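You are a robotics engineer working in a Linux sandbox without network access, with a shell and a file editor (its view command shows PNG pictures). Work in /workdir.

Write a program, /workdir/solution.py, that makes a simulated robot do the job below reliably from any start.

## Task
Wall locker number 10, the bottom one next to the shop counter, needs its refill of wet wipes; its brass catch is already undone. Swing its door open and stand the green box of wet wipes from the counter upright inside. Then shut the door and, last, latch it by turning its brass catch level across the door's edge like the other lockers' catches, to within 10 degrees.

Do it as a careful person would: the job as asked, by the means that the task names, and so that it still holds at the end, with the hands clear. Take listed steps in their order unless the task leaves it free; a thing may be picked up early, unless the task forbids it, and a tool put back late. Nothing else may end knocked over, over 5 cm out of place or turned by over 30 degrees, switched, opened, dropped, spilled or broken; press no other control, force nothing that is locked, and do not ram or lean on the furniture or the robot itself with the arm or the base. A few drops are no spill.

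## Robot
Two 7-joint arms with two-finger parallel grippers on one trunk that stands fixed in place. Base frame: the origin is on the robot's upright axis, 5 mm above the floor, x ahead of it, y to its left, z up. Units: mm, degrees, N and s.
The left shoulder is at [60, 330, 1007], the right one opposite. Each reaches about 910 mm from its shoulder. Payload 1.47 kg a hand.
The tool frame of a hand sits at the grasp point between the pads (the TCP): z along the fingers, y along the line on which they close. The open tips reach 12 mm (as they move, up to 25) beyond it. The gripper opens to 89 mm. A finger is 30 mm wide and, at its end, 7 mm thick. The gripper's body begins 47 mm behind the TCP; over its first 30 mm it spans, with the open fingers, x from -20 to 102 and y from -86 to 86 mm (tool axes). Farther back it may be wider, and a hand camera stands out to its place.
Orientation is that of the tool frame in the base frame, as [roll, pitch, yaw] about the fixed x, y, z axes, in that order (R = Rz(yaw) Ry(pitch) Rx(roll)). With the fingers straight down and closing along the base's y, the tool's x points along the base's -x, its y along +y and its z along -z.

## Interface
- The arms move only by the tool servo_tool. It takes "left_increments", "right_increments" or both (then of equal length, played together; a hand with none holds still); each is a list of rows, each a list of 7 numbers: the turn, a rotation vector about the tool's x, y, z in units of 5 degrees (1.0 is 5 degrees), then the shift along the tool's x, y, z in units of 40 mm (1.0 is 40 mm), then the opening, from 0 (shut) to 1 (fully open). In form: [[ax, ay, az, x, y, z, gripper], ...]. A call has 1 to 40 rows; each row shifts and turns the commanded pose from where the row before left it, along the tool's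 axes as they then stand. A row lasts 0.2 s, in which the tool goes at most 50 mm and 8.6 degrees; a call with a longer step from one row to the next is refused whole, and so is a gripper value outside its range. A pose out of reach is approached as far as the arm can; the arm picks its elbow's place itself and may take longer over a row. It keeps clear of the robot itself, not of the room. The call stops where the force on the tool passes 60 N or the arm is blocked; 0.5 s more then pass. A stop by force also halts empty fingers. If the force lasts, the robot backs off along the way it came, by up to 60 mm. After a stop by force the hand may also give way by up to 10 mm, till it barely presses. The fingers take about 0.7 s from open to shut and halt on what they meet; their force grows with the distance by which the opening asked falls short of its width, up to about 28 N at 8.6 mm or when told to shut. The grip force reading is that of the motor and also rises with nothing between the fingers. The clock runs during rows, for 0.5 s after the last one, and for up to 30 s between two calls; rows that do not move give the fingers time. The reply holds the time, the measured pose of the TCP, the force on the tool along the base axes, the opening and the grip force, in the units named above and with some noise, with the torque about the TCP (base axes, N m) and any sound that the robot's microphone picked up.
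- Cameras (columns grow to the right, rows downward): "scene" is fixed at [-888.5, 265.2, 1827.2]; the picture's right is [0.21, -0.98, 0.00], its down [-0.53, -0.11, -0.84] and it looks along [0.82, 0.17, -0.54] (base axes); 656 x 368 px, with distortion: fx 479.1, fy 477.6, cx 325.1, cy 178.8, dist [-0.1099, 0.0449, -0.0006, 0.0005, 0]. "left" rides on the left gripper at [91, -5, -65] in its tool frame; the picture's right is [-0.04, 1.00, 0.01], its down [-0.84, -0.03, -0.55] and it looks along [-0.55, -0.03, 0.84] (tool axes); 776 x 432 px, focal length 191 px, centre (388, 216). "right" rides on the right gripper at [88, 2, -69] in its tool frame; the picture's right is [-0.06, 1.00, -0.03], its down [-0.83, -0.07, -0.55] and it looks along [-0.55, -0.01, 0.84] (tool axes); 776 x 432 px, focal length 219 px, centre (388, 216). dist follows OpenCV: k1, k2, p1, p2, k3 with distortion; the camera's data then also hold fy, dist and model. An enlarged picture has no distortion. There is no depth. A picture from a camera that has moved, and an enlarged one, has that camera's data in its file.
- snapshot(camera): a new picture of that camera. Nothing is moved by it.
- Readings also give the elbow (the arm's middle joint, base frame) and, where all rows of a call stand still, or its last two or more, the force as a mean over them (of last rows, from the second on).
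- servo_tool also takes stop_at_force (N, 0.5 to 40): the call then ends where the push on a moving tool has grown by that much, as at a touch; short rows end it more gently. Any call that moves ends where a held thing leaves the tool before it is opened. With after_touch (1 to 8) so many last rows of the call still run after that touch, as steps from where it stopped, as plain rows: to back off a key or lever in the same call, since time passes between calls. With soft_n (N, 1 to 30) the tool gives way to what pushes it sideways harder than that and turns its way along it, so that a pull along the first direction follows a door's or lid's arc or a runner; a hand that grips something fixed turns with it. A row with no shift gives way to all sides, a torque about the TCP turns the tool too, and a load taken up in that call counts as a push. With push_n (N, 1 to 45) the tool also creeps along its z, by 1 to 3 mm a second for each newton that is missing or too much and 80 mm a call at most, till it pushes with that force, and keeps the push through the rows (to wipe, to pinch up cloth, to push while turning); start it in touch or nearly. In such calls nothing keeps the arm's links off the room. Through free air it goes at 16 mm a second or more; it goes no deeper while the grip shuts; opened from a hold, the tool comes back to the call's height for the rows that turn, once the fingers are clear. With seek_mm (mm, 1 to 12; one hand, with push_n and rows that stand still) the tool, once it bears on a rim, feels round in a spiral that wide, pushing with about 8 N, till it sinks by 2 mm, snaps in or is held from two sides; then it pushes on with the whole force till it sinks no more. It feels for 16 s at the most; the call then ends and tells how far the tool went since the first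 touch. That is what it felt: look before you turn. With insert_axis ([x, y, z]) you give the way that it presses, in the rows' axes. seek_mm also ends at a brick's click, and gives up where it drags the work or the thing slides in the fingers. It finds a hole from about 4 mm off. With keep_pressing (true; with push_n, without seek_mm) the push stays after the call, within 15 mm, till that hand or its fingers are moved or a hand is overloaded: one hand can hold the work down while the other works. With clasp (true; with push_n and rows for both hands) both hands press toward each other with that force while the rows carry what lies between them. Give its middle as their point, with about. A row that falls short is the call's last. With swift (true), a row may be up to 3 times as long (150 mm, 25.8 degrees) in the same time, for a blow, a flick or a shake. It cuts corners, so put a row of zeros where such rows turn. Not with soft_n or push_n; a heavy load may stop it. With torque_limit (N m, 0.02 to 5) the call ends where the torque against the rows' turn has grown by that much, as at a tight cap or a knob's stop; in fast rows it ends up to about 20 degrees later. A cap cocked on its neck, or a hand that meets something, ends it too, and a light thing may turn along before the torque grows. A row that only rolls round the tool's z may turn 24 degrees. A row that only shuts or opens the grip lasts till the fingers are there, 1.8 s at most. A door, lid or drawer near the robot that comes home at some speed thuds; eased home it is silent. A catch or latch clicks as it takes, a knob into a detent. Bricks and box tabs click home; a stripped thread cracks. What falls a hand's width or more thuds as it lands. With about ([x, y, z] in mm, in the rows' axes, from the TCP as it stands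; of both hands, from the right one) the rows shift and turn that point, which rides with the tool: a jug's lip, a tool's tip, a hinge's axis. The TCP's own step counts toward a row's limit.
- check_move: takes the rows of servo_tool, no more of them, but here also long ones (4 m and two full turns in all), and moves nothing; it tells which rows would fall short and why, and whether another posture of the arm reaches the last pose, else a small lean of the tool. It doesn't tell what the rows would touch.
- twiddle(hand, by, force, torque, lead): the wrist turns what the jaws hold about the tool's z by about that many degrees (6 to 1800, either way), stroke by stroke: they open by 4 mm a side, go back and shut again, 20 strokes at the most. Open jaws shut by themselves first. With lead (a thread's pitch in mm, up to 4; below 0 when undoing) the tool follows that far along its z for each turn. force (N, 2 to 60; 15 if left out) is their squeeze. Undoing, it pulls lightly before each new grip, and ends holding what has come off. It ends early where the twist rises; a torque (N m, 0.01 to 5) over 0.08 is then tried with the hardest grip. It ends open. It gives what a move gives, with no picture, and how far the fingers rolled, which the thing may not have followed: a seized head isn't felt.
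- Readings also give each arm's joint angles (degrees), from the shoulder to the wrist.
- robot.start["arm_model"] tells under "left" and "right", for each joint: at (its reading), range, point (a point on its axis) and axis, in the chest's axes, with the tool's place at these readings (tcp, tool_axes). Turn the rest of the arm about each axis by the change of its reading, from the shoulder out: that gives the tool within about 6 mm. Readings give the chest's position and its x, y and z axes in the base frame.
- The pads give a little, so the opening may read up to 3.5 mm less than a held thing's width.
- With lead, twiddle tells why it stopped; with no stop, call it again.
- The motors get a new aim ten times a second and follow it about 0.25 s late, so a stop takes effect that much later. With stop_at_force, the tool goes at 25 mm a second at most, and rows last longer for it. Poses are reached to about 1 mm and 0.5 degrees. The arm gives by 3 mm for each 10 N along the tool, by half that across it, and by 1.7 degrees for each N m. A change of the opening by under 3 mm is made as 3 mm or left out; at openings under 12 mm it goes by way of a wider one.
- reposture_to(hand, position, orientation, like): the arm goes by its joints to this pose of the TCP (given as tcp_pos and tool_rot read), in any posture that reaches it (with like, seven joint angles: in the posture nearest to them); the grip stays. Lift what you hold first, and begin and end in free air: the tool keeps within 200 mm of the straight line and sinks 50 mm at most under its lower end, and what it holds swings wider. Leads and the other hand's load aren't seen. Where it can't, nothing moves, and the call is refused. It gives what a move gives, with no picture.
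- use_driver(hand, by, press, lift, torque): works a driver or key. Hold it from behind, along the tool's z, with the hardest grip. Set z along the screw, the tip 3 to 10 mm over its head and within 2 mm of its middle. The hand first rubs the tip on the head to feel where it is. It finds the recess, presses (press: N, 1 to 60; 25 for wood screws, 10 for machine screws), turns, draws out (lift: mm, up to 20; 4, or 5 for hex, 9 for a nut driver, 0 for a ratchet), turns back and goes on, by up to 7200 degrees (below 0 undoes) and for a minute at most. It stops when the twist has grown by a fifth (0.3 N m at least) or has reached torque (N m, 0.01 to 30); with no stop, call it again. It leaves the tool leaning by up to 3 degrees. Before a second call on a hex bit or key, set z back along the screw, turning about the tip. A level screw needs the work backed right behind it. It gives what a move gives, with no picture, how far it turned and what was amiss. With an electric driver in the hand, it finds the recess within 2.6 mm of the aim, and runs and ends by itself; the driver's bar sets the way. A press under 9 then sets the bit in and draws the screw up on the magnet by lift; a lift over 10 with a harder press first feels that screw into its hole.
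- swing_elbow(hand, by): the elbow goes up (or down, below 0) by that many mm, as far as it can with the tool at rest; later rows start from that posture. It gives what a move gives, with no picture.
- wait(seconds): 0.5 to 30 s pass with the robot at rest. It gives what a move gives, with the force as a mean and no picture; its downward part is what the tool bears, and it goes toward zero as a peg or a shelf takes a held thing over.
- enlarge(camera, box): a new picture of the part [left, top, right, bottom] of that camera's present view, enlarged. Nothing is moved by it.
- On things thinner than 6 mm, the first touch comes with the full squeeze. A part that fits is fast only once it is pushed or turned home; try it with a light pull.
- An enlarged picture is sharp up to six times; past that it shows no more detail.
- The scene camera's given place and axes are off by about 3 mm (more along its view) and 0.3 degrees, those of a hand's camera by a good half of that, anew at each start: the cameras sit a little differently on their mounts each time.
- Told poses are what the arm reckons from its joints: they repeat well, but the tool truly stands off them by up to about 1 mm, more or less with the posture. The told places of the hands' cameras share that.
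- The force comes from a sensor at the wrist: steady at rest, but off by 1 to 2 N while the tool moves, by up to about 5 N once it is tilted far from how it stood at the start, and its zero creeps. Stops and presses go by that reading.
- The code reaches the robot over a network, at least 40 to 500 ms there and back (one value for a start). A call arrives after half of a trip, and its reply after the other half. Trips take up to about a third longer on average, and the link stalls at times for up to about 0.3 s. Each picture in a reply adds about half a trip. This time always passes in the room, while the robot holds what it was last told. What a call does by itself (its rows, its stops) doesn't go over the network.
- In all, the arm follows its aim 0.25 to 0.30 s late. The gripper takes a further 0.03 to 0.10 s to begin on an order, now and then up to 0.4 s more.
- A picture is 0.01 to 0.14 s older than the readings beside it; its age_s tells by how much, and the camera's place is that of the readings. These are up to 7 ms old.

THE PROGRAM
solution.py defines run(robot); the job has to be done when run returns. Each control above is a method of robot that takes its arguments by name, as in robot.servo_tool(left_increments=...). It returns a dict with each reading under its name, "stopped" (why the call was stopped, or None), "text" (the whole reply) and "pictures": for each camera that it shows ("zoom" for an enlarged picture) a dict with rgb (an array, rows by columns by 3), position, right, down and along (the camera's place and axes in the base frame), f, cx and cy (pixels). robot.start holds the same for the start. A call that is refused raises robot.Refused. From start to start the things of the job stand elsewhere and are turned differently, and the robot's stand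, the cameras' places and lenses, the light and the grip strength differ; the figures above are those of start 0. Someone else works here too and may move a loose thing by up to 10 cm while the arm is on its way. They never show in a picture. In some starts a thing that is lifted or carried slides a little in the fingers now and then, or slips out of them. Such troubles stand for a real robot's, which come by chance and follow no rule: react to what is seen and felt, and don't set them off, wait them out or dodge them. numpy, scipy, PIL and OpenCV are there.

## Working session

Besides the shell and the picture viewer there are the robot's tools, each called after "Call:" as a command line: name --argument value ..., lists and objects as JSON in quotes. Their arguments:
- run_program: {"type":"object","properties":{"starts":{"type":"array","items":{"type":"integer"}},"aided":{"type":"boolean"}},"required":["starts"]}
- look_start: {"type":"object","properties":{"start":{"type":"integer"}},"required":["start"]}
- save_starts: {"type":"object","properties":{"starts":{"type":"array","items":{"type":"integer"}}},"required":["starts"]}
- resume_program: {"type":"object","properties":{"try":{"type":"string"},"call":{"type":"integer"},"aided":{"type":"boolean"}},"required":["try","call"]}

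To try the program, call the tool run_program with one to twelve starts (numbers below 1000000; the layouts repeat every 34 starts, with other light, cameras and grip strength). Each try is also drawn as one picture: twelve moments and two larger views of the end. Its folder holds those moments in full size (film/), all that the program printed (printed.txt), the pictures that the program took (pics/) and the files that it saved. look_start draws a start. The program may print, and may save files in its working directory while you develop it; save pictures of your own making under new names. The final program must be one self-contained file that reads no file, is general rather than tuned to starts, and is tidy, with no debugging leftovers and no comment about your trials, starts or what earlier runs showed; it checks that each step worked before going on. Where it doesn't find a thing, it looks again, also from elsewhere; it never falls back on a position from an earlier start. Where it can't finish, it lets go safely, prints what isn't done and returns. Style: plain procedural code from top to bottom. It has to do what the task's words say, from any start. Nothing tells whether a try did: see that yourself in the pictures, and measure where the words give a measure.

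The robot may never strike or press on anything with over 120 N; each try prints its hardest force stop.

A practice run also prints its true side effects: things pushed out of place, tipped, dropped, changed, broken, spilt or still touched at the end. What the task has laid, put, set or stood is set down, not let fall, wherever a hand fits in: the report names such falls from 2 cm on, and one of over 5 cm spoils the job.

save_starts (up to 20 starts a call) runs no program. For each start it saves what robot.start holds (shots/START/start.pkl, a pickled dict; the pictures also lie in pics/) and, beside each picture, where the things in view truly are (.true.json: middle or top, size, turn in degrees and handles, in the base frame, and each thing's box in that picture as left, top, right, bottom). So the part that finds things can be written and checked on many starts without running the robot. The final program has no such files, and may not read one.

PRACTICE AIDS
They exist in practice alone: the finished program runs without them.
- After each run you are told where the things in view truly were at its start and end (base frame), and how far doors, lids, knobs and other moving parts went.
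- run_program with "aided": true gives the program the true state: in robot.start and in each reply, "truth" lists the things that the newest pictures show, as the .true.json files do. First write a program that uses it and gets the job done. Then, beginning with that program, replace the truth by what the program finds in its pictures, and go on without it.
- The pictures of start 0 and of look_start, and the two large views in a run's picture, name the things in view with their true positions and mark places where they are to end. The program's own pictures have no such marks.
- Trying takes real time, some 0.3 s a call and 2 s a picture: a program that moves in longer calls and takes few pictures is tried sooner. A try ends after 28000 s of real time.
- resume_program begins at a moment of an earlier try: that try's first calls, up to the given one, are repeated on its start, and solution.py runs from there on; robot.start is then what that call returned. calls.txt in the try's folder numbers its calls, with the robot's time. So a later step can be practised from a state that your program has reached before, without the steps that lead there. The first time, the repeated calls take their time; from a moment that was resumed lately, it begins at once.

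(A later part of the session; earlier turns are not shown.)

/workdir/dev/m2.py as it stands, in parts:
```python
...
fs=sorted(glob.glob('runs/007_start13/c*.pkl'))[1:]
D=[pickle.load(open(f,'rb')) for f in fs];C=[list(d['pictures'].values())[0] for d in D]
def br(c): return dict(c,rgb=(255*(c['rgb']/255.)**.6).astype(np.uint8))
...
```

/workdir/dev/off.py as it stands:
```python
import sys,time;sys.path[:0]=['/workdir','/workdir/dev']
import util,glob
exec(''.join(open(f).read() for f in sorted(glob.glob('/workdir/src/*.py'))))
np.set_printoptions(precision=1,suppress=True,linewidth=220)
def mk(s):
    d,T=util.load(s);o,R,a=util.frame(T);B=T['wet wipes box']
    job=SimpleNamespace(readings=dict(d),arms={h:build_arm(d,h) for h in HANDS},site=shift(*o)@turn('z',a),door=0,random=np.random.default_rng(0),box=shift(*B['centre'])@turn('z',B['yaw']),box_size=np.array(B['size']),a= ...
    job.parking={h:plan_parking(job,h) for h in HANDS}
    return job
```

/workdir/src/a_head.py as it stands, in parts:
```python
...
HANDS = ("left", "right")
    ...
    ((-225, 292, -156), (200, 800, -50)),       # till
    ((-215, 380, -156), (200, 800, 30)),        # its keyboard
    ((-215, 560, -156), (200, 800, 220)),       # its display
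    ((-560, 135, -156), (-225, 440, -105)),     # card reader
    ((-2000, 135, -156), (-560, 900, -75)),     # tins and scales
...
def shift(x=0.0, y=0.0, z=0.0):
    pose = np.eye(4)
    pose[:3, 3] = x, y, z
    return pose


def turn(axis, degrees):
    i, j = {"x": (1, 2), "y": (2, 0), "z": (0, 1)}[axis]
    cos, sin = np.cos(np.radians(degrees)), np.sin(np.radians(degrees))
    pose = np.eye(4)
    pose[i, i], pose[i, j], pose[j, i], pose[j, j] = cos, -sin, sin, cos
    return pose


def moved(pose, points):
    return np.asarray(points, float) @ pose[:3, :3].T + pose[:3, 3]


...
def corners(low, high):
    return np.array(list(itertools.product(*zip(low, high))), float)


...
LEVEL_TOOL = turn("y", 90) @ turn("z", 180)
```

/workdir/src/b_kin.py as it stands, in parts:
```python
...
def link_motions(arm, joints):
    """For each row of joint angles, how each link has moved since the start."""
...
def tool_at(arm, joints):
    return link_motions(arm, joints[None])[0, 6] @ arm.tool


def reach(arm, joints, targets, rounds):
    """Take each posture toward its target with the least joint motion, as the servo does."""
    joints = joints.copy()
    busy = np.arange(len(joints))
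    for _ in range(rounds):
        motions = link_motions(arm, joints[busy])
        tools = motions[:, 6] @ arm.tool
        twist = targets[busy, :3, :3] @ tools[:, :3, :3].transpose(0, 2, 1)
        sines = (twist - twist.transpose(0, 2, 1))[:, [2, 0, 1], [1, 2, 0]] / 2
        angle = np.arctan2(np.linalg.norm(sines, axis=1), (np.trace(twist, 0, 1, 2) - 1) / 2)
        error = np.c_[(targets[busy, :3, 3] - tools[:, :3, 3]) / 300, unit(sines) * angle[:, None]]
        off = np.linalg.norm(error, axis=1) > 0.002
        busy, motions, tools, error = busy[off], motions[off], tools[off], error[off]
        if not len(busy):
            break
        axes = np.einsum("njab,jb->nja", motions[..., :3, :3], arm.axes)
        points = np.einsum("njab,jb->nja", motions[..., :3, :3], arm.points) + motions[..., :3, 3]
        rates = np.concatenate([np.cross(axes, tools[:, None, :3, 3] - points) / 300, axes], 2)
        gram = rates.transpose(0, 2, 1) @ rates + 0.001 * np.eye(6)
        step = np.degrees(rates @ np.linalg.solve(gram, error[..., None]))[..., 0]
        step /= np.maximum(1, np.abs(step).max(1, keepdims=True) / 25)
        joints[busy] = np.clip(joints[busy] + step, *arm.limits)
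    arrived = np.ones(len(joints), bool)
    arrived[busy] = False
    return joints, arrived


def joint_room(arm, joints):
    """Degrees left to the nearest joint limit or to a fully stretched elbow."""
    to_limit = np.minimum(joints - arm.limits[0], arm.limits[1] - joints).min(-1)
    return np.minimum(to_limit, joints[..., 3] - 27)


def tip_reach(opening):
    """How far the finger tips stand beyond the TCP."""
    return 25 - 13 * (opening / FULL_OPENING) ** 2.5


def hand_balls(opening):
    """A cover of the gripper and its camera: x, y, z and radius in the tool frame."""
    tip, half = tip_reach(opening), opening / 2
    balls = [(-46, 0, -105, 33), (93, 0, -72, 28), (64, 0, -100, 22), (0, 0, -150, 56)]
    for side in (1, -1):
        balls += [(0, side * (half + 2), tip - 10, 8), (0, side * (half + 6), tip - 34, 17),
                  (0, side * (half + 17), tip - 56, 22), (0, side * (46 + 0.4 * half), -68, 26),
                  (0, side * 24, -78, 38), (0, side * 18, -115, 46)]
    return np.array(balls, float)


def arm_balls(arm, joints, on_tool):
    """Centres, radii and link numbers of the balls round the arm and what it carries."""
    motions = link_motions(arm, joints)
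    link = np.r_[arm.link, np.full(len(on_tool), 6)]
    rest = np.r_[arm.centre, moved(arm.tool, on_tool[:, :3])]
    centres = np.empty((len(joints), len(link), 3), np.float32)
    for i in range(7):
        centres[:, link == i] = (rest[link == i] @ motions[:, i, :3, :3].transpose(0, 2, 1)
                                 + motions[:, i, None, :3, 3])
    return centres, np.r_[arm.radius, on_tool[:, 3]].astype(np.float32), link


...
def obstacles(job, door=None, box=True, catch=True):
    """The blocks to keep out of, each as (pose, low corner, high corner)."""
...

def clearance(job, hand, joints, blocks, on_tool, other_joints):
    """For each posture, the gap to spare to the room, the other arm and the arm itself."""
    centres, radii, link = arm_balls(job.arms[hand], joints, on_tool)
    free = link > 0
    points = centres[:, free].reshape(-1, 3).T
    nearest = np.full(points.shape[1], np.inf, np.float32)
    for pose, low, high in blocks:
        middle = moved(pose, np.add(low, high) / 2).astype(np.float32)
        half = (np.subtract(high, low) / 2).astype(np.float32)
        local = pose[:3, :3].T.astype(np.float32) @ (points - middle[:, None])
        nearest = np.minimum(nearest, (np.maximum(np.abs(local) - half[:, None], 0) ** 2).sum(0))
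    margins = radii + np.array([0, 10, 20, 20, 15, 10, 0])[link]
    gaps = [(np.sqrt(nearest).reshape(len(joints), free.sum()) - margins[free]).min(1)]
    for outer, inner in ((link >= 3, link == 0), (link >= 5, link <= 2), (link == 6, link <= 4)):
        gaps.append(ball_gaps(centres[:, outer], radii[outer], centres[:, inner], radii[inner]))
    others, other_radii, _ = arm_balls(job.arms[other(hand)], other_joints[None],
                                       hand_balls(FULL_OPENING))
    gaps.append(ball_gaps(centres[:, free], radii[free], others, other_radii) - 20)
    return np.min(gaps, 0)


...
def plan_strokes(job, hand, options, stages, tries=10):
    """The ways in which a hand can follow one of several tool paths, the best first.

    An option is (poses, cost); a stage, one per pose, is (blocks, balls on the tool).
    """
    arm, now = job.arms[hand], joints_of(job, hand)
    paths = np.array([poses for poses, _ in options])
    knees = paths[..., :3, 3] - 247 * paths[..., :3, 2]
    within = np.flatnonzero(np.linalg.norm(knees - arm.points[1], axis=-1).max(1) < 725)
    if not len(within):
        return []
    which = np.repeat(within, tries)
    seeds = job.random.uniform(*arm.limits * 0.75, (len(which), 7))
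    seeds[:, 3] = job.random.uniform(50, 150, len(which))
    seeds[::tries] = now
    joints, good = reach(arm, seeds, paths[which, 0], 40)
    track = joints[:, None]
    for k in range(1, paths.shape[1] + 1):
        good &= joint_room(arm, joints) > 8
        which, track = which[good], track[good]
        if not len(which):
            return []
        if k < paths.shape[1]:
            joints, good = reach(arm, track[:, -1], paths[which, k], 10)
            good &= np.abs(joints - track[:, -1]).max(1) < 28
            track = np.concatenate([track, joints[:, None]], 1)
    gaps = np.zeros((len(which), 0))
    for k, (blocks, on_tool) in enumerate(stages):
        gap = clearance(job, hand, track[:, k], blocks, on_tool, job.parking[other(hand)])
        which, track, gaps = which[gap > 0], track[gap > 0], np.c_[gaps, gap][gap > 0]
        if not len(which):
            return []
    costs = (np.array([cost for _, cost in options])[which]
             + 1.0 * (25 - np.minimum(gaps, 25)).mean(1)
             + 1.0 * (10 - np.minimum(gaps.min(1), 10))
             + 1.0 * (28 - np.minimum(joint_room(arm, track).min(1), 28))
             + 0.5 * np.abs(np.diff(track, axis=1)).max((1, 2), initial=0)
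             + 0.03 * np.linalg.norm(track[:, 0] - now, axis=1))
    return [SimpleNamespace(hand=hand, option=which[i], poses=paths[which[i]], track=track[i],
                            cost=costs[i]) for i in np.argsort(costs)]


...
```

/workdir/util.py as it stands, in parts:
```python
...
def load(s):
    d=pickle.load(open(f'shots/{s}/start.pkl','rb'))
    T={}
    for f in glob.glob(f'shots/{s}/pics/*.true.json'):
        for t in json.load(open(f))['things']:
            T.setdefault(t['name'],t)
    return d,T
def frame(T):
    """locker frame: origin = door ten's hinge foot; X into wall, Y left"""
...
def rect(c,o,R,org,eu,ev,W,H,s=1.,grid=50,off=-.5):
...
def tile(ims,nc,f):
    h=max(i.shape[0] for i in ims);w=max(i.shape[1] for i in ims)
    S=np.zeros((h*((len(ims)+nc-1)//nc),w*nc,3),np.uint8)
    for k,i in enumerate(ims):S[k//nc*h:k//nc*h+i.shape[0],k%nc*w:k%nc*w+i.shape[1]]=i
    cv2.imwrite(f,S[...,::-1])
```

```bash
cd /workdir && cut -c1-200 runs/007_start13/printed.txt | sed -n 41,75p; cat > dev/t3.py <<'E'
from off import *
L=np.r_[np.load('runs/008_start13/log.npy'),np.load('runs/009_start13/log.npy')];dev=np.abs(L[:,2]-L[:,1]).max(1);q=L[:,1]
job=mk(13);arm=job.arms['left']
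c=[arm_balls(arm,L[:,k],hand_balls(89))[0] for k in (1,2)];sh=np.linalg.norm(c[0]-c[1],axis=-1).max(1)
for n,m in (('mid',(q[:,1]>-38)&(q[:,1]<42)),('far q3<60',(q[:,1]>=42)&(abs(q[:,2])<60)),('far q3>60,q6>10',(q[:,1]>=42)&(abs(q[:,2])>60)&(q[:,5]>10)&(abs(q[:,2])<120)),('rest',(q[:,1]>=42)&(abs(q[:,2])>60)&(q[:,5]<10))):
    print(n,m.sum(),np.sort(dev[m])[-6:],np.sort(sh[m])[-8:],np.percentile(sh[m],[50,90]))
L=np.load('runs/009_start13/log.npy')
print([round(np.linalg.norm(tool_at(arm,x)[:3,3]-(551,688,938))) for x in L[:120,2]])
E
OMP_NUM_THREADS=1 python dev/t3.py; ls runs/009_start13 runs/009_start13/film
```

```text
  #33 snapshot {'camera': 'scene'}
  #34 enlarge {'camera': 'scene', 'box': [175, 80, 461, 240]}
[{'name': 'wet wipes box', 'centre': [551.0, 688.0, 938.0], 'size': [128.0, 67.0, 128.0], 'yaw': 79.0, 'tilt': 0, 'foot_top_z': [874.0, 1002.0]}]
  #35 repos l t50 dev 5 p[-164.2   93.7  247.1] q[ 48  12 -59  82 125 -58 -48] F[-0.  -0.1  0.4] T[-3  6 -4] w88.9/0.1 door=0.0 catch=90.0
  #36 repos l t52 dev 4 p[-140.    90.3  189.9] q[ 50  16 -62  88 126 -51 -18] F[-0.4  0.1  0.1] T[ -2   3 -10] w88.9/0.0 door=0.0 catch=90.0
  #37 repos l t53 dev 2 p[-128.9   91.   130.7] q[ 53  21 -66  96 128 -44  12] F[-0.5  0.   0.2] T[-1  3 -9] w88.9/0.1 door=0.0 catch=90.0
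  #38 repos l t55 dev 4 p[-129.3   96.5   72.7] q[ 53  25 -67 103 128 -37  43] F[-0.2  0.   0.1] T[-1  2 -6] w88.9/0.0 door=0.0 catch=90.0
  #39 repos l t56 dev 0 p[-142.   105.7   17.8] q[ 55  31 -72 110 133 -30  69] F[-0.2  0.  -0.2] T[ 2  1 -5] w88.9/0.2 door=0.0 catch=90.0
  #40 repos l t58 dev 1 p[-164.8  117.2  -32.1] q[ 56  36 -74 117 135 -22  99] F[-0.3 -0.1  0.2] T[-3  3 -6] w88.9/0.0 door=0.0 catch=90.0
True
  #41 snapshot {'camera': 'left'}
  #42 enlarge {'camera': 'left', 'box': [179, 102, 567, 318]}
[{'name': 'wet wipes box', 'centre': [551.0, 688.0, 938.0], 'size': [128.0, 67.0, 128.0], 'yaw': 79.0, 'tilt': 0, 'foot_top_z': [874.0, 1002.0]}]
  #43 servo l t62 n5 p[-138.9  167.4  -64.2] q[ 40  41 -65 110 135 -16  99] F[0.  0.  0.1] T[-2  4 -4] w88.9/0.1 door=0.0 catch=90.0
  #44 snapshot {'camera': 'left'}
  #45 enlarge {'camera': 'left', 'box': [172, 173, 560, 389]}
[{'name': 'wet wipes box', 'centre': [551.0, 688.0, 938.0], 'size': [128.0, 67.0, 128.0], 'yaw': 79.0, 'tilt': 0, 'foot_top_z': [874.0, 1002.0]}]
  #46 servo l t65 n2 p[-139.3  167.   -63.6] q[ 41  41 -65 111 135 -16 100] F[-1.  -0.2  0.3] T[-10  -2 -14] w75.9/27.0 door=0.0 catch=90.0
[-0.3, 0.2, 0.4] [-0.11, -0.04, -0.1]
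  #48 snapshot {'camera': 'left'}
  #49 enlarge {'camera': 'left', 'box': [171, 172, 559, 388]}
[{'name': 'wet wipes box', 'centre': [553.0, 689.0, 938.0], 'size': [128.0, 67.0, 128.0], 'yaw': 77.0, 'tilt': 0, 'foot_top_z': [874.0, 1002.0]}]
  #50 servo l t68 n2 p[-139.6  168.6  -39.5] q[ 40  37 -64 109 133 -20  97] F[-0.5 -0.3 -0.9] T[-5  2 -8] w75.9/26.1 door=0.0 catch=90.0
[-0.6, -0.1, -1.0] [-0.06, 0.01, -0.11]
  #52 snapshot {'camera': 'scene'}
  #53 enlarge {'camera': 'scene', 'box': [172, 253, 336, 345]}
[{'name': 'wet wipes box', 'centre': [553.0, 690.0, 963.0], 'size': [128.0, 67.0, 128.0], 'yaw': 77.0, 'tilt': 0, 'foot_top_z': [898.0, 1027.0]}]
  #55 snapshot {'camera': 'scene'}
  #56 enlarge {'camera': 'scene', 'box': [172, 253, 336, 345]}
[{'name': 'wet wipes box', 'centre': [553.0, 690.0, 963.0], 'size': [128.0, 67.0, 128.0], 'yaw': 77.0, 'tilt': 0, 'foot_top_z': [898.0, 1027.0]}]
  #57 servo l t93 n6 p[-139.   168.2  -63.6] q[ 42  42 -66 111 134 -15 100] F[-0.6  0.4  0.9] T[-16  -3 -13] w75.7/25.7 door=0.0 catch=90.0 stopped in row 6 (left hand): the force on the tool changed 
[-0.1, 0.2, 1.0] [-0.11, -0.05, -0.06]
  #59 servo l t96 n2 p[-139.   168.2  -63.6] q[ 42  42 -66 111 134 -15 100] F[-0.5  0.3  0.4] T[ -7   2 -11] w88.9/0.1 door=0.0 catch=90.0
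  #60 servo l t97 n4 p[-164.5  117.   -31.7] q[ 56  36 -74 117 134 -22 100] F[-0.6  0.1  0.1] T[ -3  -1 -12] w88.9/0.0 door=0.0 catch=90.0
  #61 snapshot {'camera': 'left'}
mid 432 [14.2 14.6 18.  20.7 23.3 31.7] [ 19.8  20.   20.3  21.   21.1  21.2  21.9 163.8] [ 3.8 11.5]
far q3<60 304 [ 5.6  5.6  6.7  7.5  9.7 11.1] [16.1 16.8 16.8 17.1 17.4 17.5 17.8 24.9] [ 3.5 11.8]
far q3>60,q6>10 122 [ 4.8  4.9  8.1  8.4  9.2 10.3] [18.3 21.2 23.4 23.5 26.2 29.9 39.2 49.9] [ 4.3 14.6]
rest 99 [ 17.3  88.9 115.1 117.5 139.9 178.8] [ 36.6  39.1  52.3 149.8 152.5 177.6 178.5 193.6] [ 7.3 33.8]
[645, 709, 799, 901, 903, 909, 919, 773, 702, 708, 648, 574, 515, 503, 550, 633, 715, 605, 483, 395, 373, 392, 477, 572, 673, 775, 648, 520, 404, 466, 546, 621, 678, 712, 720, 702, 740, 776, 809, 839, 834, 826, 859, 908, 928, 950, 980, 1015, 934, 823, 700, 588, 526, 209, 297, 654, 910, 965, 1070, 1183, 1268, 1311, 1240, 1127, 1016, 951, 927, 891, 954, 998, 1027, 1047, 1054, 1049, 1025, 1041, 1053, 1067, 977, 853, 749, 702, 634, 593, 603, 699, 877, 924, 912, 835, 713, 585, 473, 490, 556, 647, 744, 826, 880, 900, 881, 888, 878, 856, 822, 786, 757, 807, 861, 901, 925, 927, 910, 878, 836, 781, 718, 647, 582, 532]
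runs/009_start13:
calls.txt
film
film.png
log.npy
pics
printed.txt
solution.py

runs/009_start13/film:
00_0s.png
01_36s.png
02_83s.png
03_119s.png
04_166s.png
05_231s.png
06_354s.png
07_486s.png
08_601s.png
09_703s.png
10_869s.png
11_1007s.png
```

```bash
cd /workdir && cat > dev/t4.py <<'E'
from off import *
import os
for s in sorted(map(int,os.listdir('shots'))):
    job=mk(s);S=np.linalg.inv(job.site);b=S@job.box;r=job.T.get('card reader');out=''
    if r:
        c=moved(S@shift(*r['centre'])@turn('z',r['yaw']),corners(-np.array(r['size'])/2,np.array(r['size'])/2));out=f'{c.min(0).round()} {c.max(0).round()}'
    print(s,round(job.a),'base',S[:2,3].round(),'box',b[:2,3].round(),round((np.degrees(np.arctan2(b[1,0],b[0,0]))+45)%180-45),'rd',out,'L',np.round(job.readings['left_tcp_pos']),'R',np.round(job.readings['right_tcp_pos']),round(job.readings['left_tool_rot'][2]),round(job.readings['right_tool_rot'][2]))
E
OMP_NUM_THREADS=1 python dev/t4.py | sed 's/\. / /g;s/\.\]/]/g;s/  */ /g'
```

```text
0 41 base [-654 -450] box [-116 212] 29 rd L [ 153 608 1271] R [ 318 35 1270] -180 180
1 -2 base [-610 -397] box [-248 208] 74 rd L [ 194 255 1354] R [ 318 37 1268] -180 180
2 -2 base [-691 -463] box [-79 217] -6 rd L [ 220 233 1342] R [ 320 -7 1274] -180 180
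3 6 base [-657 -419] box [-94 170] 7 rd L [ 258 296 1274] R [ 319 32 1274] 180 180
4 -45 base [-635 -449] box [-157 212] -15 rd L [ 316 52 1271] R [ 323 -223 1270] -180 180
5 -47 base [-630 -476] box [-128 203] 100 rd L [ 314 62 1282] R [ 321 -224 1282] 180 -180
6 -92 base [-633 -445] box [-16 211] 99 rd L [ 319 -31 1276] R [ 319 -437 1276] -180 180
7 3 base [-635 -459] box [-238 238] 81 rd L [ 224 231 1340] R [ 319 30 1275] -180 180
8 -88 base [-648 -499] box [-120 220] -7 rd L [ 320 -11 1282] R [ 249 -302 1310] -180 180
9 -46 base [-644 -451] box [-89 207] 114 rd L [ 313 67 1268] R [ 298 -254 1267] -180 180
10 -94 base [-676 -426] box [-164 199] -2 rd L [ 318 -44 1279] R [ 188 -259 1322] -180 -180
11 -46 base [-634 -443] box [-129 183] 39 rd L [ 317 51 1276] R [ 288 -265 1277] -180 180
12 -45 base [-652 -458] box [-106 195] -27 rd L [ 391 16 1284] R [ 290 -262 1286] -180 180
13 0 base [-687 -477] box [-131 207] 79 rd L [ 252 300 1313] R [ 321 6 1270] 180 180
14 -42 base [-606 -399] box [-218 191] 99 rd L [ 313 67 1279] R [ 300 -252 1279] 180 180
15 -41 base [-656 -458] box [ -5 200] 21 rd L [ 389 45 1278] R [ 329 -213 1278] -180 180
16 -45 base [-672 -456] box [-114 209] 83 rd L [ 317 46 1280] R [ 290 -263 1279] -180 -180
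17 -5 base [-648 -494] box [-80 204] 74 rd L [ 342 436 1271] R [ 319 30 1270] -180 180
18 -41 base [-569 -355] box [-13 187] 46 rd L [ 392 8 1275] R [ 320 -226 1276] -180 180
19 4 base [-654 -433] box [-121 186] -2 rd L [ 217 236 1317] R [ 317 45 1269] 180 -180
20 -84 base [-635 -502] box [-200 211] 110 rd L [ 319 -26 1275] R [ 336 -365 1276] 180 180
21 -46 base [-563 -463] box [-111 183] 39 rd L [ 312 72 1306] R [ 330 -210 1273] 180 -180
22 -3 base [-720 -427] box [-113 205] 95 rd L [ 234 218 1328] R [ 391 -13 1284] -180 -180
23 5 base [-624 -488] box [-208 180] 85 rd L [ 181 265 1348] R [ 320 5 1269] 180 180
24 -87 base [-689 -493] box [-226 203] 28 rd L [ 320 -9 1281] R [ 223 -322 1313] -180 180
25 -46 base [-538 -365] box [-263 279] 88 rd L [ 315 58 1283] R [ 325 -219 1283] 180 180
26 -41 base [-649 -472] box [-54 162] 12 rd L [ 307 92 1273] R [ 345 -186 1273] 180 180
27 -48 base [-689 -472] box [-189 235] 80 rd L [ 391 19 1285] R [ 246 -205 1331] -180 -180
28 -40 base [-538 -363] box [-133 227] 128 rd L [ 390 40 1277] R [ 324 -220 1276] 180 180
29 2 base [-639 -432] box [-115 198] 59 rd L [ 192 256 1354] R [ 318 35 1286] 180 -180
30 -4 base [-603 -421] box [-191 219] 44 rd L [ 274 280 1285] R [ 319 31 1285] 180 180
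31 -45 base [-567 -351] box [-179 225] 9 rd L [ 318 42 1312] R [ 292 -260 1282] 180 -180
32 -40 base [-532 -367] box [-51 209] -3 rd L [ 388 52 1268] R [ 276 -160 1299] -180 -180
33 -43 base [-617 -487] box [-63 213] 14 rd L [ 388 55 1284] R [ 275 -164 1284] -180 180
34 41 base [-654 -450] box [-116 212] 29 rd L [ 181 264 1329] R [ 320 6 1271] 180 180
35 -2 base [-610 -397] box [-248 208] 74 rd L [ 272 281 1268] R [ 320 13 1268] -180 180
39 -47 base [-630 -476] box [-128 203] 100 rd L [ 314 60 1282] R [ 323 -221 1282] 180 180
40 -92 base [-633 -445] box [-16 211] 99 rd L [ 318 -35 1275] R [ 291 -360 1276] -180 -180
43 -46 base [-643 -452] box [-90 207] 114 rd L [ 317 49 1297] R [ 324 -220 1268] -180 -180
49 -41 base [-656 -458] box [ -5 199] 21 rd L [ 307 89 1278] R [ 313 -237 1278] 180 180
50 -45 base [-672 -456] box [-114 209] 83 rd L [ 316 52 1280] R [ 312 -237 1280] -180 -180
68 41 base [-654 -450] box [-117 212] 29 rd L [ 194 255 1341] R [ 316 52 1270] 180 -180
77 -46 base [-644 -451] box [-89 207] 114 rd L [ 317 50 1268] R [ 302 -249 1268] -180 180
83 -41 base [-656 -458] box [ -5 200] 21 rd L [ 309 86 1278] R [ 259 -188 1327] -180 -180
111 -46 base [-644 -451] box [-88 208] 114 rd L [ 319 30 1268] R [ 282 -272 1292] 180 180
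117 -41 base [-656 -458] box [ -5 200] 21 rd L [ 314 62 1309] R [ 247 -204 1316] -180 180
145 -46 base [-644 -451] box [-88 208] 114 rd L [ 318 36 1267] R [ 292 -260 1267] -180 -180
151 -41 base [-656 -458] box [ -5 199] 21 rd L [ 306 95 1277] R [ 257 -191 1315] -180 180
3409 -46 base [-643 -452] box [-89 207] 114 rd L [ 388 56 1268] R [ 263 -183 1336] -180 180
3415 -41 base [-656 -458] box [ -5 199] 21 rd L [ 306 93 1278] R [ 331 -208 1278] -180 180
34009 -46 base [-644 -451] box [-88 208] 114 rd L [ 319 27 1298] R [ 231 -222 1325] -180 -180
340015 -41 base [-656 -458] box [ -5 199] 21 rd L [ 316 54 1278] R [ 280 -156 1300] 180 180
```

```bash
cd /workdir && cat > dev/t5.py <<'E'
from off import *
ims=[]
for s in range(34):
    d,T=util.load(s);o,R,a=util.frame(T)
    im=util.rect(d['pictures']['scene'],o,R,(-550,450,-135),(1,0,0),(0,-1,0),600,350,.5,grid=100);cv2.putText(im,str(s),(270,170),0,.5,(255,255,255),2);ims.append(im)
util.tile(ims,6,'pics/t5.png')
E
OMP_NUM_THREADS=1 python dev/t5.py
```

```text
(no output)
```

View /workdir/pics/t5.png

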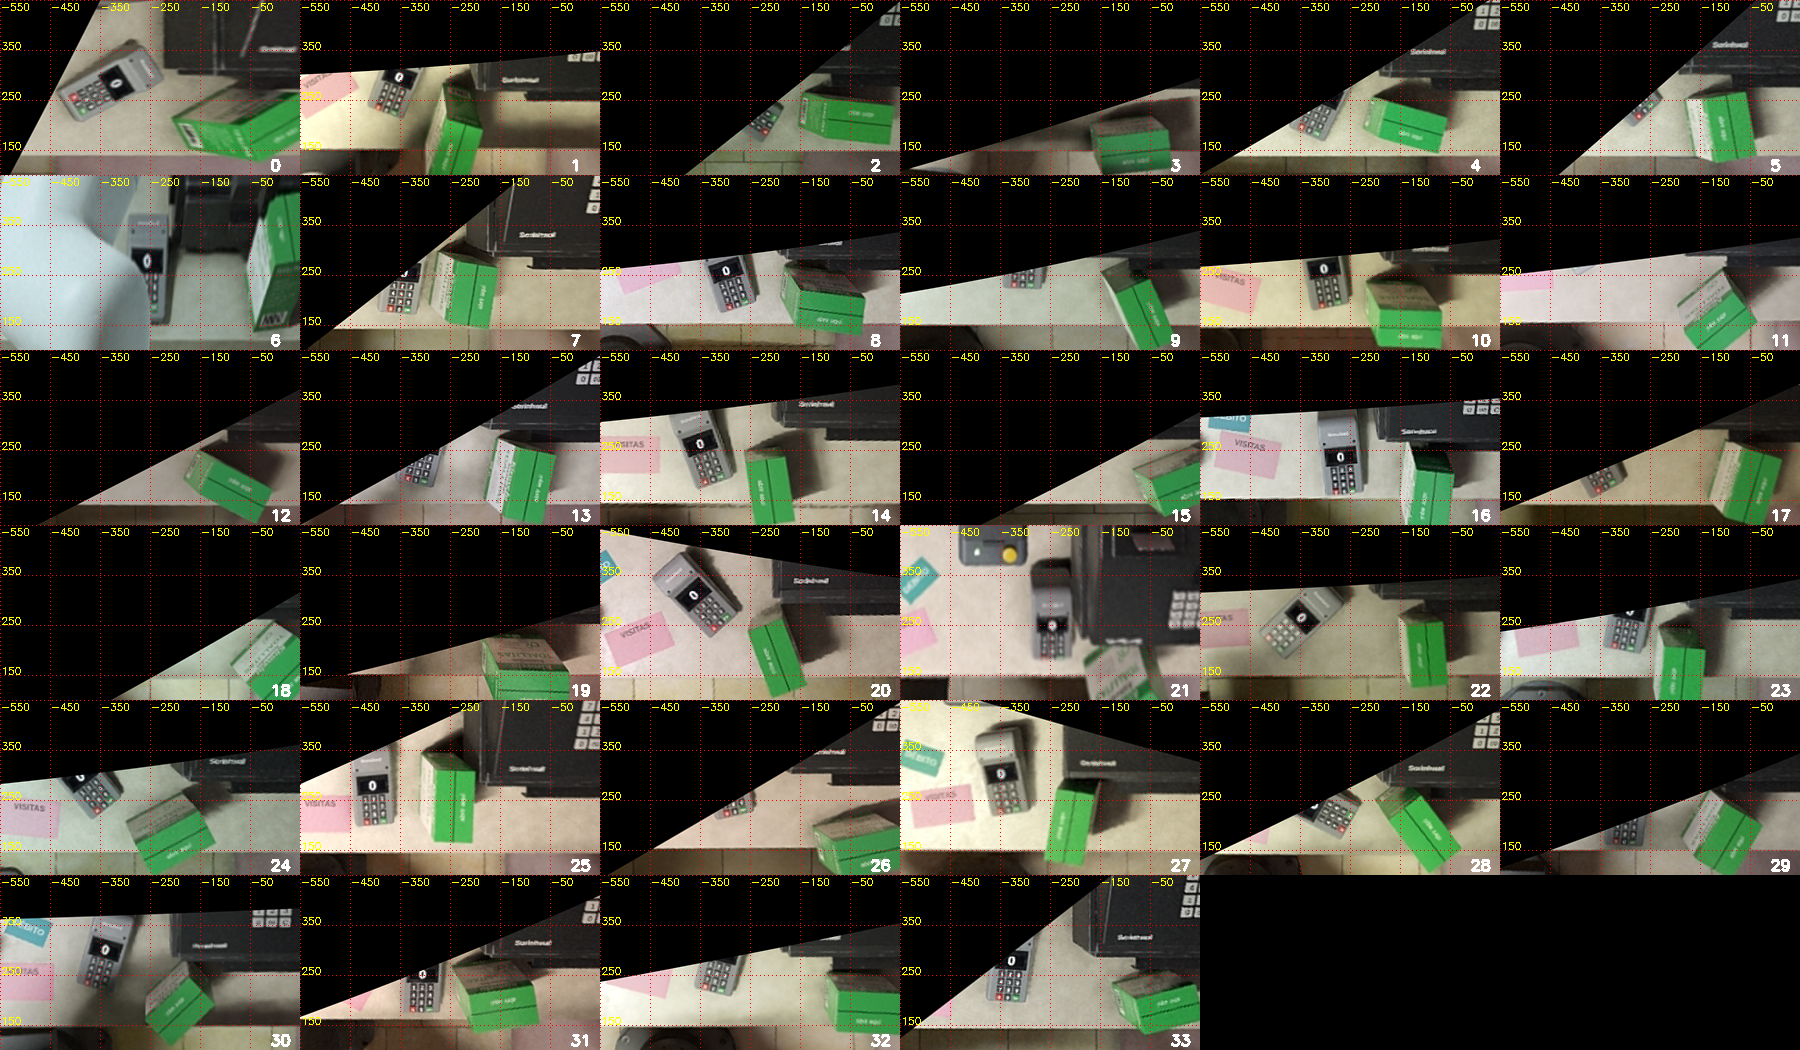

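```bash
cd /workdir && python - <<'E'
s=open('src/b_kin.py').read()
a=s.index("def joint_room");b=s.index("def tip_reach")
s=s[:a]+'''def joint_room(arm, joints):
    """Degrees left to a joint limit, a stretched elbow or an elbow that hangs low."""
    _, lean, swivel, bend, _, wrist, _ = np.moveaxis(joints, -1, 0)
    to_limit = np.minimum(joints - arm.limits[0], arm.limits[1] - joints).min(-1)
    elbow_up = np.max([50 - lean, 68 - abs(swivel), np.minimum(wrist, 120 - abs(swivel))], 0)
    return np.min([to_limit, bend - 27, 2 * (lean + 43), 2 * elbow_up - 8], 0)


'''+s[b:]
a=s.index("def hand_balls");b=s.index("def arm_balls")
s=s[:a]+'''def hand_balls(opening):
    """A cover of the gripper and its camera: x, y, z and radius in the tool frame."""
    tip, half = tip_reach(opening), opening / 2
    balls = [(-37, 0, -91, 25), (-37, 0, -110, 25), (93, 0, -80, 29), (62, 0, -106, 19),
             (0, 0, -150, 53), (0, 42, -165, 22)]
    for side in (1, -1):
        balls += [(7, side * (half + 3), tip - 8, 7), (-7, side * (half + 3), tip - 8, 7),
                  (0, side * (half + 5), tip - 32, 16), (0, side * (half + 16), tip - 56, 18),
                  (0, side * (52 + 0.4 * half), -70, 19), (0, side * 25, -76, 34),
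                  (0, side * 18, -110, 42)]
    return np.array(balls, float)


'''+s[b:]
a=s.index("def clearance");b=s.index("    for outer, inner")
s=s[:a]+'''def block_distance(points, blocks):
    """How far each point is from the nearest block."""
    flat = points.reshape(-1, 3).T.astype(np.float32)
    nearest = np.full(flat.shape[1], np.inf, np.float32)
    for pose, low, high in blocks:
        middle = moved(pose, np.add(low, high) / 2).astype(np.float32)
        half = (np.subtract(high, low) / 2).astype(np.float32)
        local = pose[:3, :3].T.astype(np.float32) @ (flat - middle[:, None])
        nearest = np.minimum(nearest, (np.maximum(np.abs(local) - half[:, None], 0) ** 2).sum(0))
    return np.sqrt(nearest).reshape(points.shape[:-1])


def clearance(job, hand, joints, blocks, on_tool, other_joints):
    """For each posture, the gap to spare to the room, the other arm and the arm itself."""
    centres, radii, link = arm_balls(job.arms[hand], joints, on_tool)
    free = link > 0
    margins = radii + np.array([0, 10, 20, 20, 15, 10, 0])[link]
    gaps = [(block_distance(centres[:, free], blocks) - margins[free]).min(1)]
'''+s[b:]
s=s.replace('''    if not len(within):
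        return []
''','''    for k, (blocks, on_tool) in enumerate(stages):
        tools = paths[within, k]
        centres = on_tool[:, :3] @ tools[:, :3, :3].transpose(0, 2, 1) + tools[:, None, :3, 3]
        within = within[(block_distance(centres, blocks) > on_tool[:, 3]).all(1)]
    if not len(within):
        return []
''')
open('src/b_kin.py','w').write(s)
s=open('src/a_head.py').read()
s=s.replace('''    ((-215, 380, -156)''','''    ((-120, 270, -110), (70, 300, -60)),        # its drawer's handle
    ((-215, 325, -156), (200, 800, -18)),       # its front keys
    ((-215, 380, -156)''').replace("((-560, 135, -156), (-225, 440, -105))","((-560, 135, -156), (-215, 440, -105))")
open('src/a_head.py','w').write(s)
E
cat > dev/t2.py <<'E'
from off import *
STY=((10,36,32),(20,36,27),(30,36,24),(40,34,22),(52,26,28),(66,24,35),(82,28,50))
def grasps(size):
    G=[];I=[]
    for end in (0,180):
        for pitch,below,inward in STY:
            for roll in (0,180):
                for d in (0,-10,10,-18,18):
                    G.append(turn('z',end)@shift(inward-size[0]/2,0,size[2]/2-below)@turn('y',pitch)@turn('z',d)@LEVEL_TOOL@turn('z',roll));I.append((end,pitch,roll,d))
    return G,I
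def pick(job,h,box,G,ks,door):
    if not ks:return set()
    o=[([shift(z=90)@box@G[k]@shift(z=-60),box@G[k]@shift(z=-60),box@G[k],shift(z=45)@box@G[k],shift(z=90)@box@G[k],shift(z=135)@box@G[k]],0) for k in ks]
    return {ks[p.option] for p in plan_strokes(job,h,o,[(obstacles(job,door=door,box=False),hand_balls(89))]*6)}
def place(job,h,G,I):
    sz=job.box_size;o=[];ix=[]
    for k,g in enumerate(G):
        if I[k][1]>45: continue
        for az in (-20,0,20,40):
            x=12+12+sz[0]/2*np.cos(np.radians(az))+sz[1]/2*abs(np.sin(np.radians(az)))
            b=job.site@shift(x,-136+(x-5)*np.tan(np.radians(az))*.7,sz[2]/2)@turn('z',az+I[k][0])@g
            u=job.site[:3,:3]@turn('z',az)[:3,0]
            o.append(([shift(*(-u*d+(0,0,18)))@b for d in (180,135,90,45,0)]+[b]+[shift(*(-u*d))@b for d in (40,80,110)],0));ix.append(k)
    return {ix[p.option] for p in plan_strokes(job,h,o,[(obstacles(job,door=85,box=False),hand_balls(89))]*9,tries=6)}
if __name__=='__main__':
  for s in range(34):
    job=mk(s);t=time.time();out=[];sz=job.box_size
    G,I=grasps(sz);f=lambda S:'/'.join(str(sum(abs(I[k][3])==d for k in S)) for d in (0,10,18))
    for h in HANDS:
        res={door:pick(job,h,job.box,G,list(range(len(G))),door) for door in (0,85)}
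        if not res[0]:continue
        pl=place(job,h,G,I)
        out.append(f'{h[0]} shut {f(res[0])} open {f(res[85])} place {f(pl)} direct {f(pl&res[85])}')
        if s==1 and h=='left':print(sorted(I[k] for k in pl if I[k][0]==0 and I[k][3]==0))
    b=np.linalg.inv(job.site)@job.box
    print(s,round(job.a),b[:2,3].round(),round((np.degrees(np.arctan2(b[1,0],b[0,0]))+45)%180-45),*out,'%.1fs'%(time.time()-t))
E
OMP_NUM_THREADS=1 python dev/t2.py
```

```text
0 41 [-116.  212.] 29 l shut 10/17/18 open 3/6/7 place 0/0/0 direct 0/0/0 0.2s
[(0, 10, 180, 0), (0, 20, 180, 0), (0, 30, 180, 0)]
1 -2 [-248.  208.] 74 l shut 10/19/20 open 5/9/10 place 6/8/8 direct 0/0/0 0.2s
2 -2 [-79. 217.] -6 0.0s
3 6 [-94. 170.] 7 l shut 9/18/17 open 8/14/14 place 6/7/6 direct 0/0/0 0.2s
4 -45 [-157.  212.] -15 l shut 2/2/5 open 2/2/5 place 1/0/4 direct 0/0/0 0.1s
5 -47 [-128.  203.] 100 l shut 0/0/4 open 0/0/0 place 0/0/0 direct 0/0/0 r shut 6/5/7 open 0/0/0 place 8/14/16 direct 0/0/0 0.2s
6 -92 [-16. 211.] 99 r shut 0/2/3 open 0/0/0 place 0/1/1 direct 0/0/0 0.1s
7 3 [-238.  238.] 81 l shut 10/20/17 open 5/12/10 place 8/10/6 direct 0/0/0 0.2s
8 -88 [-120.  220.] -7 r shut 0/2/9 open 0/1/2 place 3/3/3 direct 0/0/0 0.1s
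9 -46 [-89. 207.] 114 0.0s
10 -94 [-164.  199.] -2 r shut 10/15/10 open 6/9/3 place 0/1/1 direct 0/0/0 0.2s
11 -46 [-129.  183.] 39 l shut 9/16/14 open 7/5/5 place 0/0/0 direct 0/0/0 r shut 6/8/8 open 0/0/0 place 6/12/13 direct 0/0/0 0.3s
12 -45 [-106.  195.] -27 l shut 0/0/2 open 0/0/2 place 0/0/0 direct 0/0/0 0.1s
13 0 [-131.  207.] 79 l shut 14/26/26 open 3/4/4 place 6/11/5 direct 0/0/0 0.2s
14 -42 [-218.  191.] 99 l shut 11/24/18 open 0/4/5 place 6/3/10 direct 0/0/0 r shut 9/18/16 open 0/0/0 place 6/12/13 direct 0/0/0 0.4s
15 -41 [ -5. 200.] 21 l shut 1/7/6 open 0/2/2 place 3/0/2 direct 0/0/0 0.2s
16 -45 [-114.  209.] 83 l shut 0/4/6 open 0/0/0 place 0/0/0 direct 0/0/0 r shut 5/10/5 open 0/0/0 place 6/12/12 direct 0/0/0 0.2s
17 -5 [-80. 204.] 74 l shut 13/25/20 open 3/4/4 place 5/5/3 direct 0/0/0 0.2s
18 -41 [-13. 187.] 46 l shut 8/20/18 open 0/3/6 place 6/6/9 direct 0/0/0 r shut 8/16/13 open 0/0/0 place 6/12/12 direct 0/0/0 0.3s
19 4 [-121.  186.] -2 l shut 10/16/13 open 9/16/14 place 6/8/6 direct 0/0/0 0.2s
20 -84 [-200.  211.] 110 r shut 10/13/11 open 0/0/0 place 3/7/5 direct 0/0/0 0.2s
21 -46 [-111.  183.] 39 l shut 10/18/20 open 7/8/6 place 6/7/11 direct 1/0/0 r shut 5/5/6 open 0/0/0 place 6/12/12 direct 0/0/0 0.3s
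22 -3 [-113.  205.] 95 l shut 11/14/16 open 2/2/6 place 6/10/13 direct 0/0/0 0.2s
23 5 [-208.  180.] 85 l shut 15/27/22 open 4/7/9 place 1/3/5 direct 0/0/0 0.2s
24 -87 [-226.  203.] 28 r shut 6/15/15 open 6/9/7 place 4/0/1 direct 0/0/0 0.2s
25 -46 [-263.  279.] 88 l shut 10/15/16 open 6/10/13 place 6/6/9 direct 0/0/0 r shut 5/9/6 open 0/0/0 place 6/12/12 direct 0/0/0 0.3s
26 -41 [-54. 162.] 12 l shut 4/10/11 open 2/8/4 place 0/0/4 direct 0/0/0 0.2s
27 -48 [-189.  235.] 80 l shut 3/7/6 open 0/0/0 place 0/0/0 direct 0/0/0 r shut 3/7/7 open 0/0/0 place 6/12/12 direct 0/0/0 0.2s
28 -40 [-133.  227.] 128 l shut 0/2/7 open 0/2/5 place 5/6/10 direct 0/0/0 r shut 0/0/2 open 0/0/0 place 6/12/12 direct 0/0/0 0.2s
29 2 [-115.  198.] 59 l shut 14/25/19 open 5/7/7 place 8/8/6 direct 0/0/0 0.2s
30 -4 [-191.  219.] 44 l shut 5/14/14 open 7/9/11 place 6/10/7 direct 0/0/0 0.2s
31 -45 [-179.  225.] 9 l shut 9/12/9 open 9/15/10 place 6/7/10 direct 0/0/0 r shut 0/1/3 open 0/0/2 place 8/14/15 direct 0/0/0 0.3s
32 -40 [-51. 209.] -3 l shut 2/4/8 open 1/4/6 place 5/6/12 direct 0/0/0 0.2s
33 -43 [-63. 213.] 14 l shut 3/5/3 open 3/4/3 place 5/4/9 direct 0/0/0 0.1s
```

```bash
cd /workdir && python - <<'E'
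s=open('src/b_kin.py').read()
s=s.replace("joints[busy] = np.clip(joints[busy] + step, *arm.limits)","joints[busy] = (joints[busy] + step + 180) % 360 - 180")
s=s.replace('''    seeds = job.random.uniform(*arm.limits * 0.75, (len(which), 7))
    seeds[:, 3] = job.random.uniform(50, 150, len(which))
''','''    seeds = job.random.uniform((-70, -25, -80, 50, -170, -70, -170),
                               (70, 55, 80, 140, 170, 140, 170), (len(which), 7))
    seeds[:, 0] += bearing(arm, knees[which, 0])
''')
s=s.replace('''def joint_room(''','''def bearing(arm, points):
    """The angle of the first joint that faces the arm toward each point."""
    ahead = np.cross(arm.axes[1], arm.axes[0])
    toward = points - arm.points[1]
    return arm.at[0] + np.degrees(np.arctan2(toward @ arm.axes[1], toward @ ahead))


def joint_room(''')
open('src/b_kin.py','w').write(s)
E
cat > dev/t3.py <<'E'
from off import *
job=mk(13)
for h in HANDS:
    arm=job.arms[h]
    for q1 in (0,60):
        q=np.array([q1,20,0,80,0,80,0.]);p=tool_at(arm,q)[:3,3];print(h,q1,p,bearing(arm,p))
for q4 in range(0,181,15):
    M=link_motions(arm,np.array([[0,0,0,q4,0,90,0.]]))[0];print(q4,round(np.linalg.norm(moved(M[4],arm.points[5])-arm.points[1])),end='; ')
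print()
for q6 in range(-90,181,30):
    q=np.array([[0,0,0,90,0,q6,0.]]);M=link_motions(arm,q)[0];print(q6,moved(M[4],arm.points[5]),tool_at(arm,q[0])[:3,3],tool_at(arm,q[0])[:3,2],tool_at(arm,q[0])[:3,0])
E
OMP_NUM_THREADS=1 python dev/t3.py
```

```text
left 0 [ 636.4  329.8 1034.4] 180.01741849712613
left 60 [ 348.  -169.1 1034.4] 240.0174184970664
right 0 [ 636.3 -330.  1034.4] 0.0023251861846773636
right 60 [ 348.2  169.2 1034.4] 60.002325186153826
0 636; 15 647; 30 648; 45 637; 60 615; 75 583; 90 541; 105 490; 120 431; 135 365; 150 293; 165 217; 180 139; 
-90 [ 454.9 -330.  1377.4] [ 378.8 -330.  1624.2] [0. 0. 1.] [-1.  0.  0.]
-60 [ 454.9 -330.  1377.4] [ 512.4 -330.  1629.2] [ 0.5 -0.   0.9] [-0.9  0.   0.5]
-30 [ 454.9 -330.  1377.4] [ 630.6 -330.  1566.7] [ 0.9 -0.   0.5] [-0.5 -0.   0.9]
0 [ 454.9 -330.  1377.4] [ 701.7 -330.  1453.5] [ 1. -0. -0.] [ 0. -0.  1.]
30 [ 454.9 -330.  1377.4] [ 706.7 -330.  1319.9] [ 0.9 -0.  -0.5] [ 0.5 -0.   0.9]
60 [ 454.9 -330.  1377.4] [ 644.2 -330.  1201.7] [ 0.5  0.  -0.9] [ 0.9 -0.   0.5]
90 [ 454.9 -330.  1377.4] [ 531.  -330.  1130.6] [-0.  0. -1.] [ 1. -0. -0.]
120 [ 454.9 -330.  1377.4] [ 397.4 -330.  1125.6] [-0.5  0.  -0.9] [ 0.9 -0.  -0.5]
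150 [ 454.9 -330.  1377.4] [ 279.2 -330.  1188.1] [-0.9  0.  -0.5] [ 0.5 -0.  -0.9]
180 [ 454.9 -330.  1377.4] [ 208.1 -330.  1301.3] [-1.  0.  0.] [-0.  0. -1.]
```

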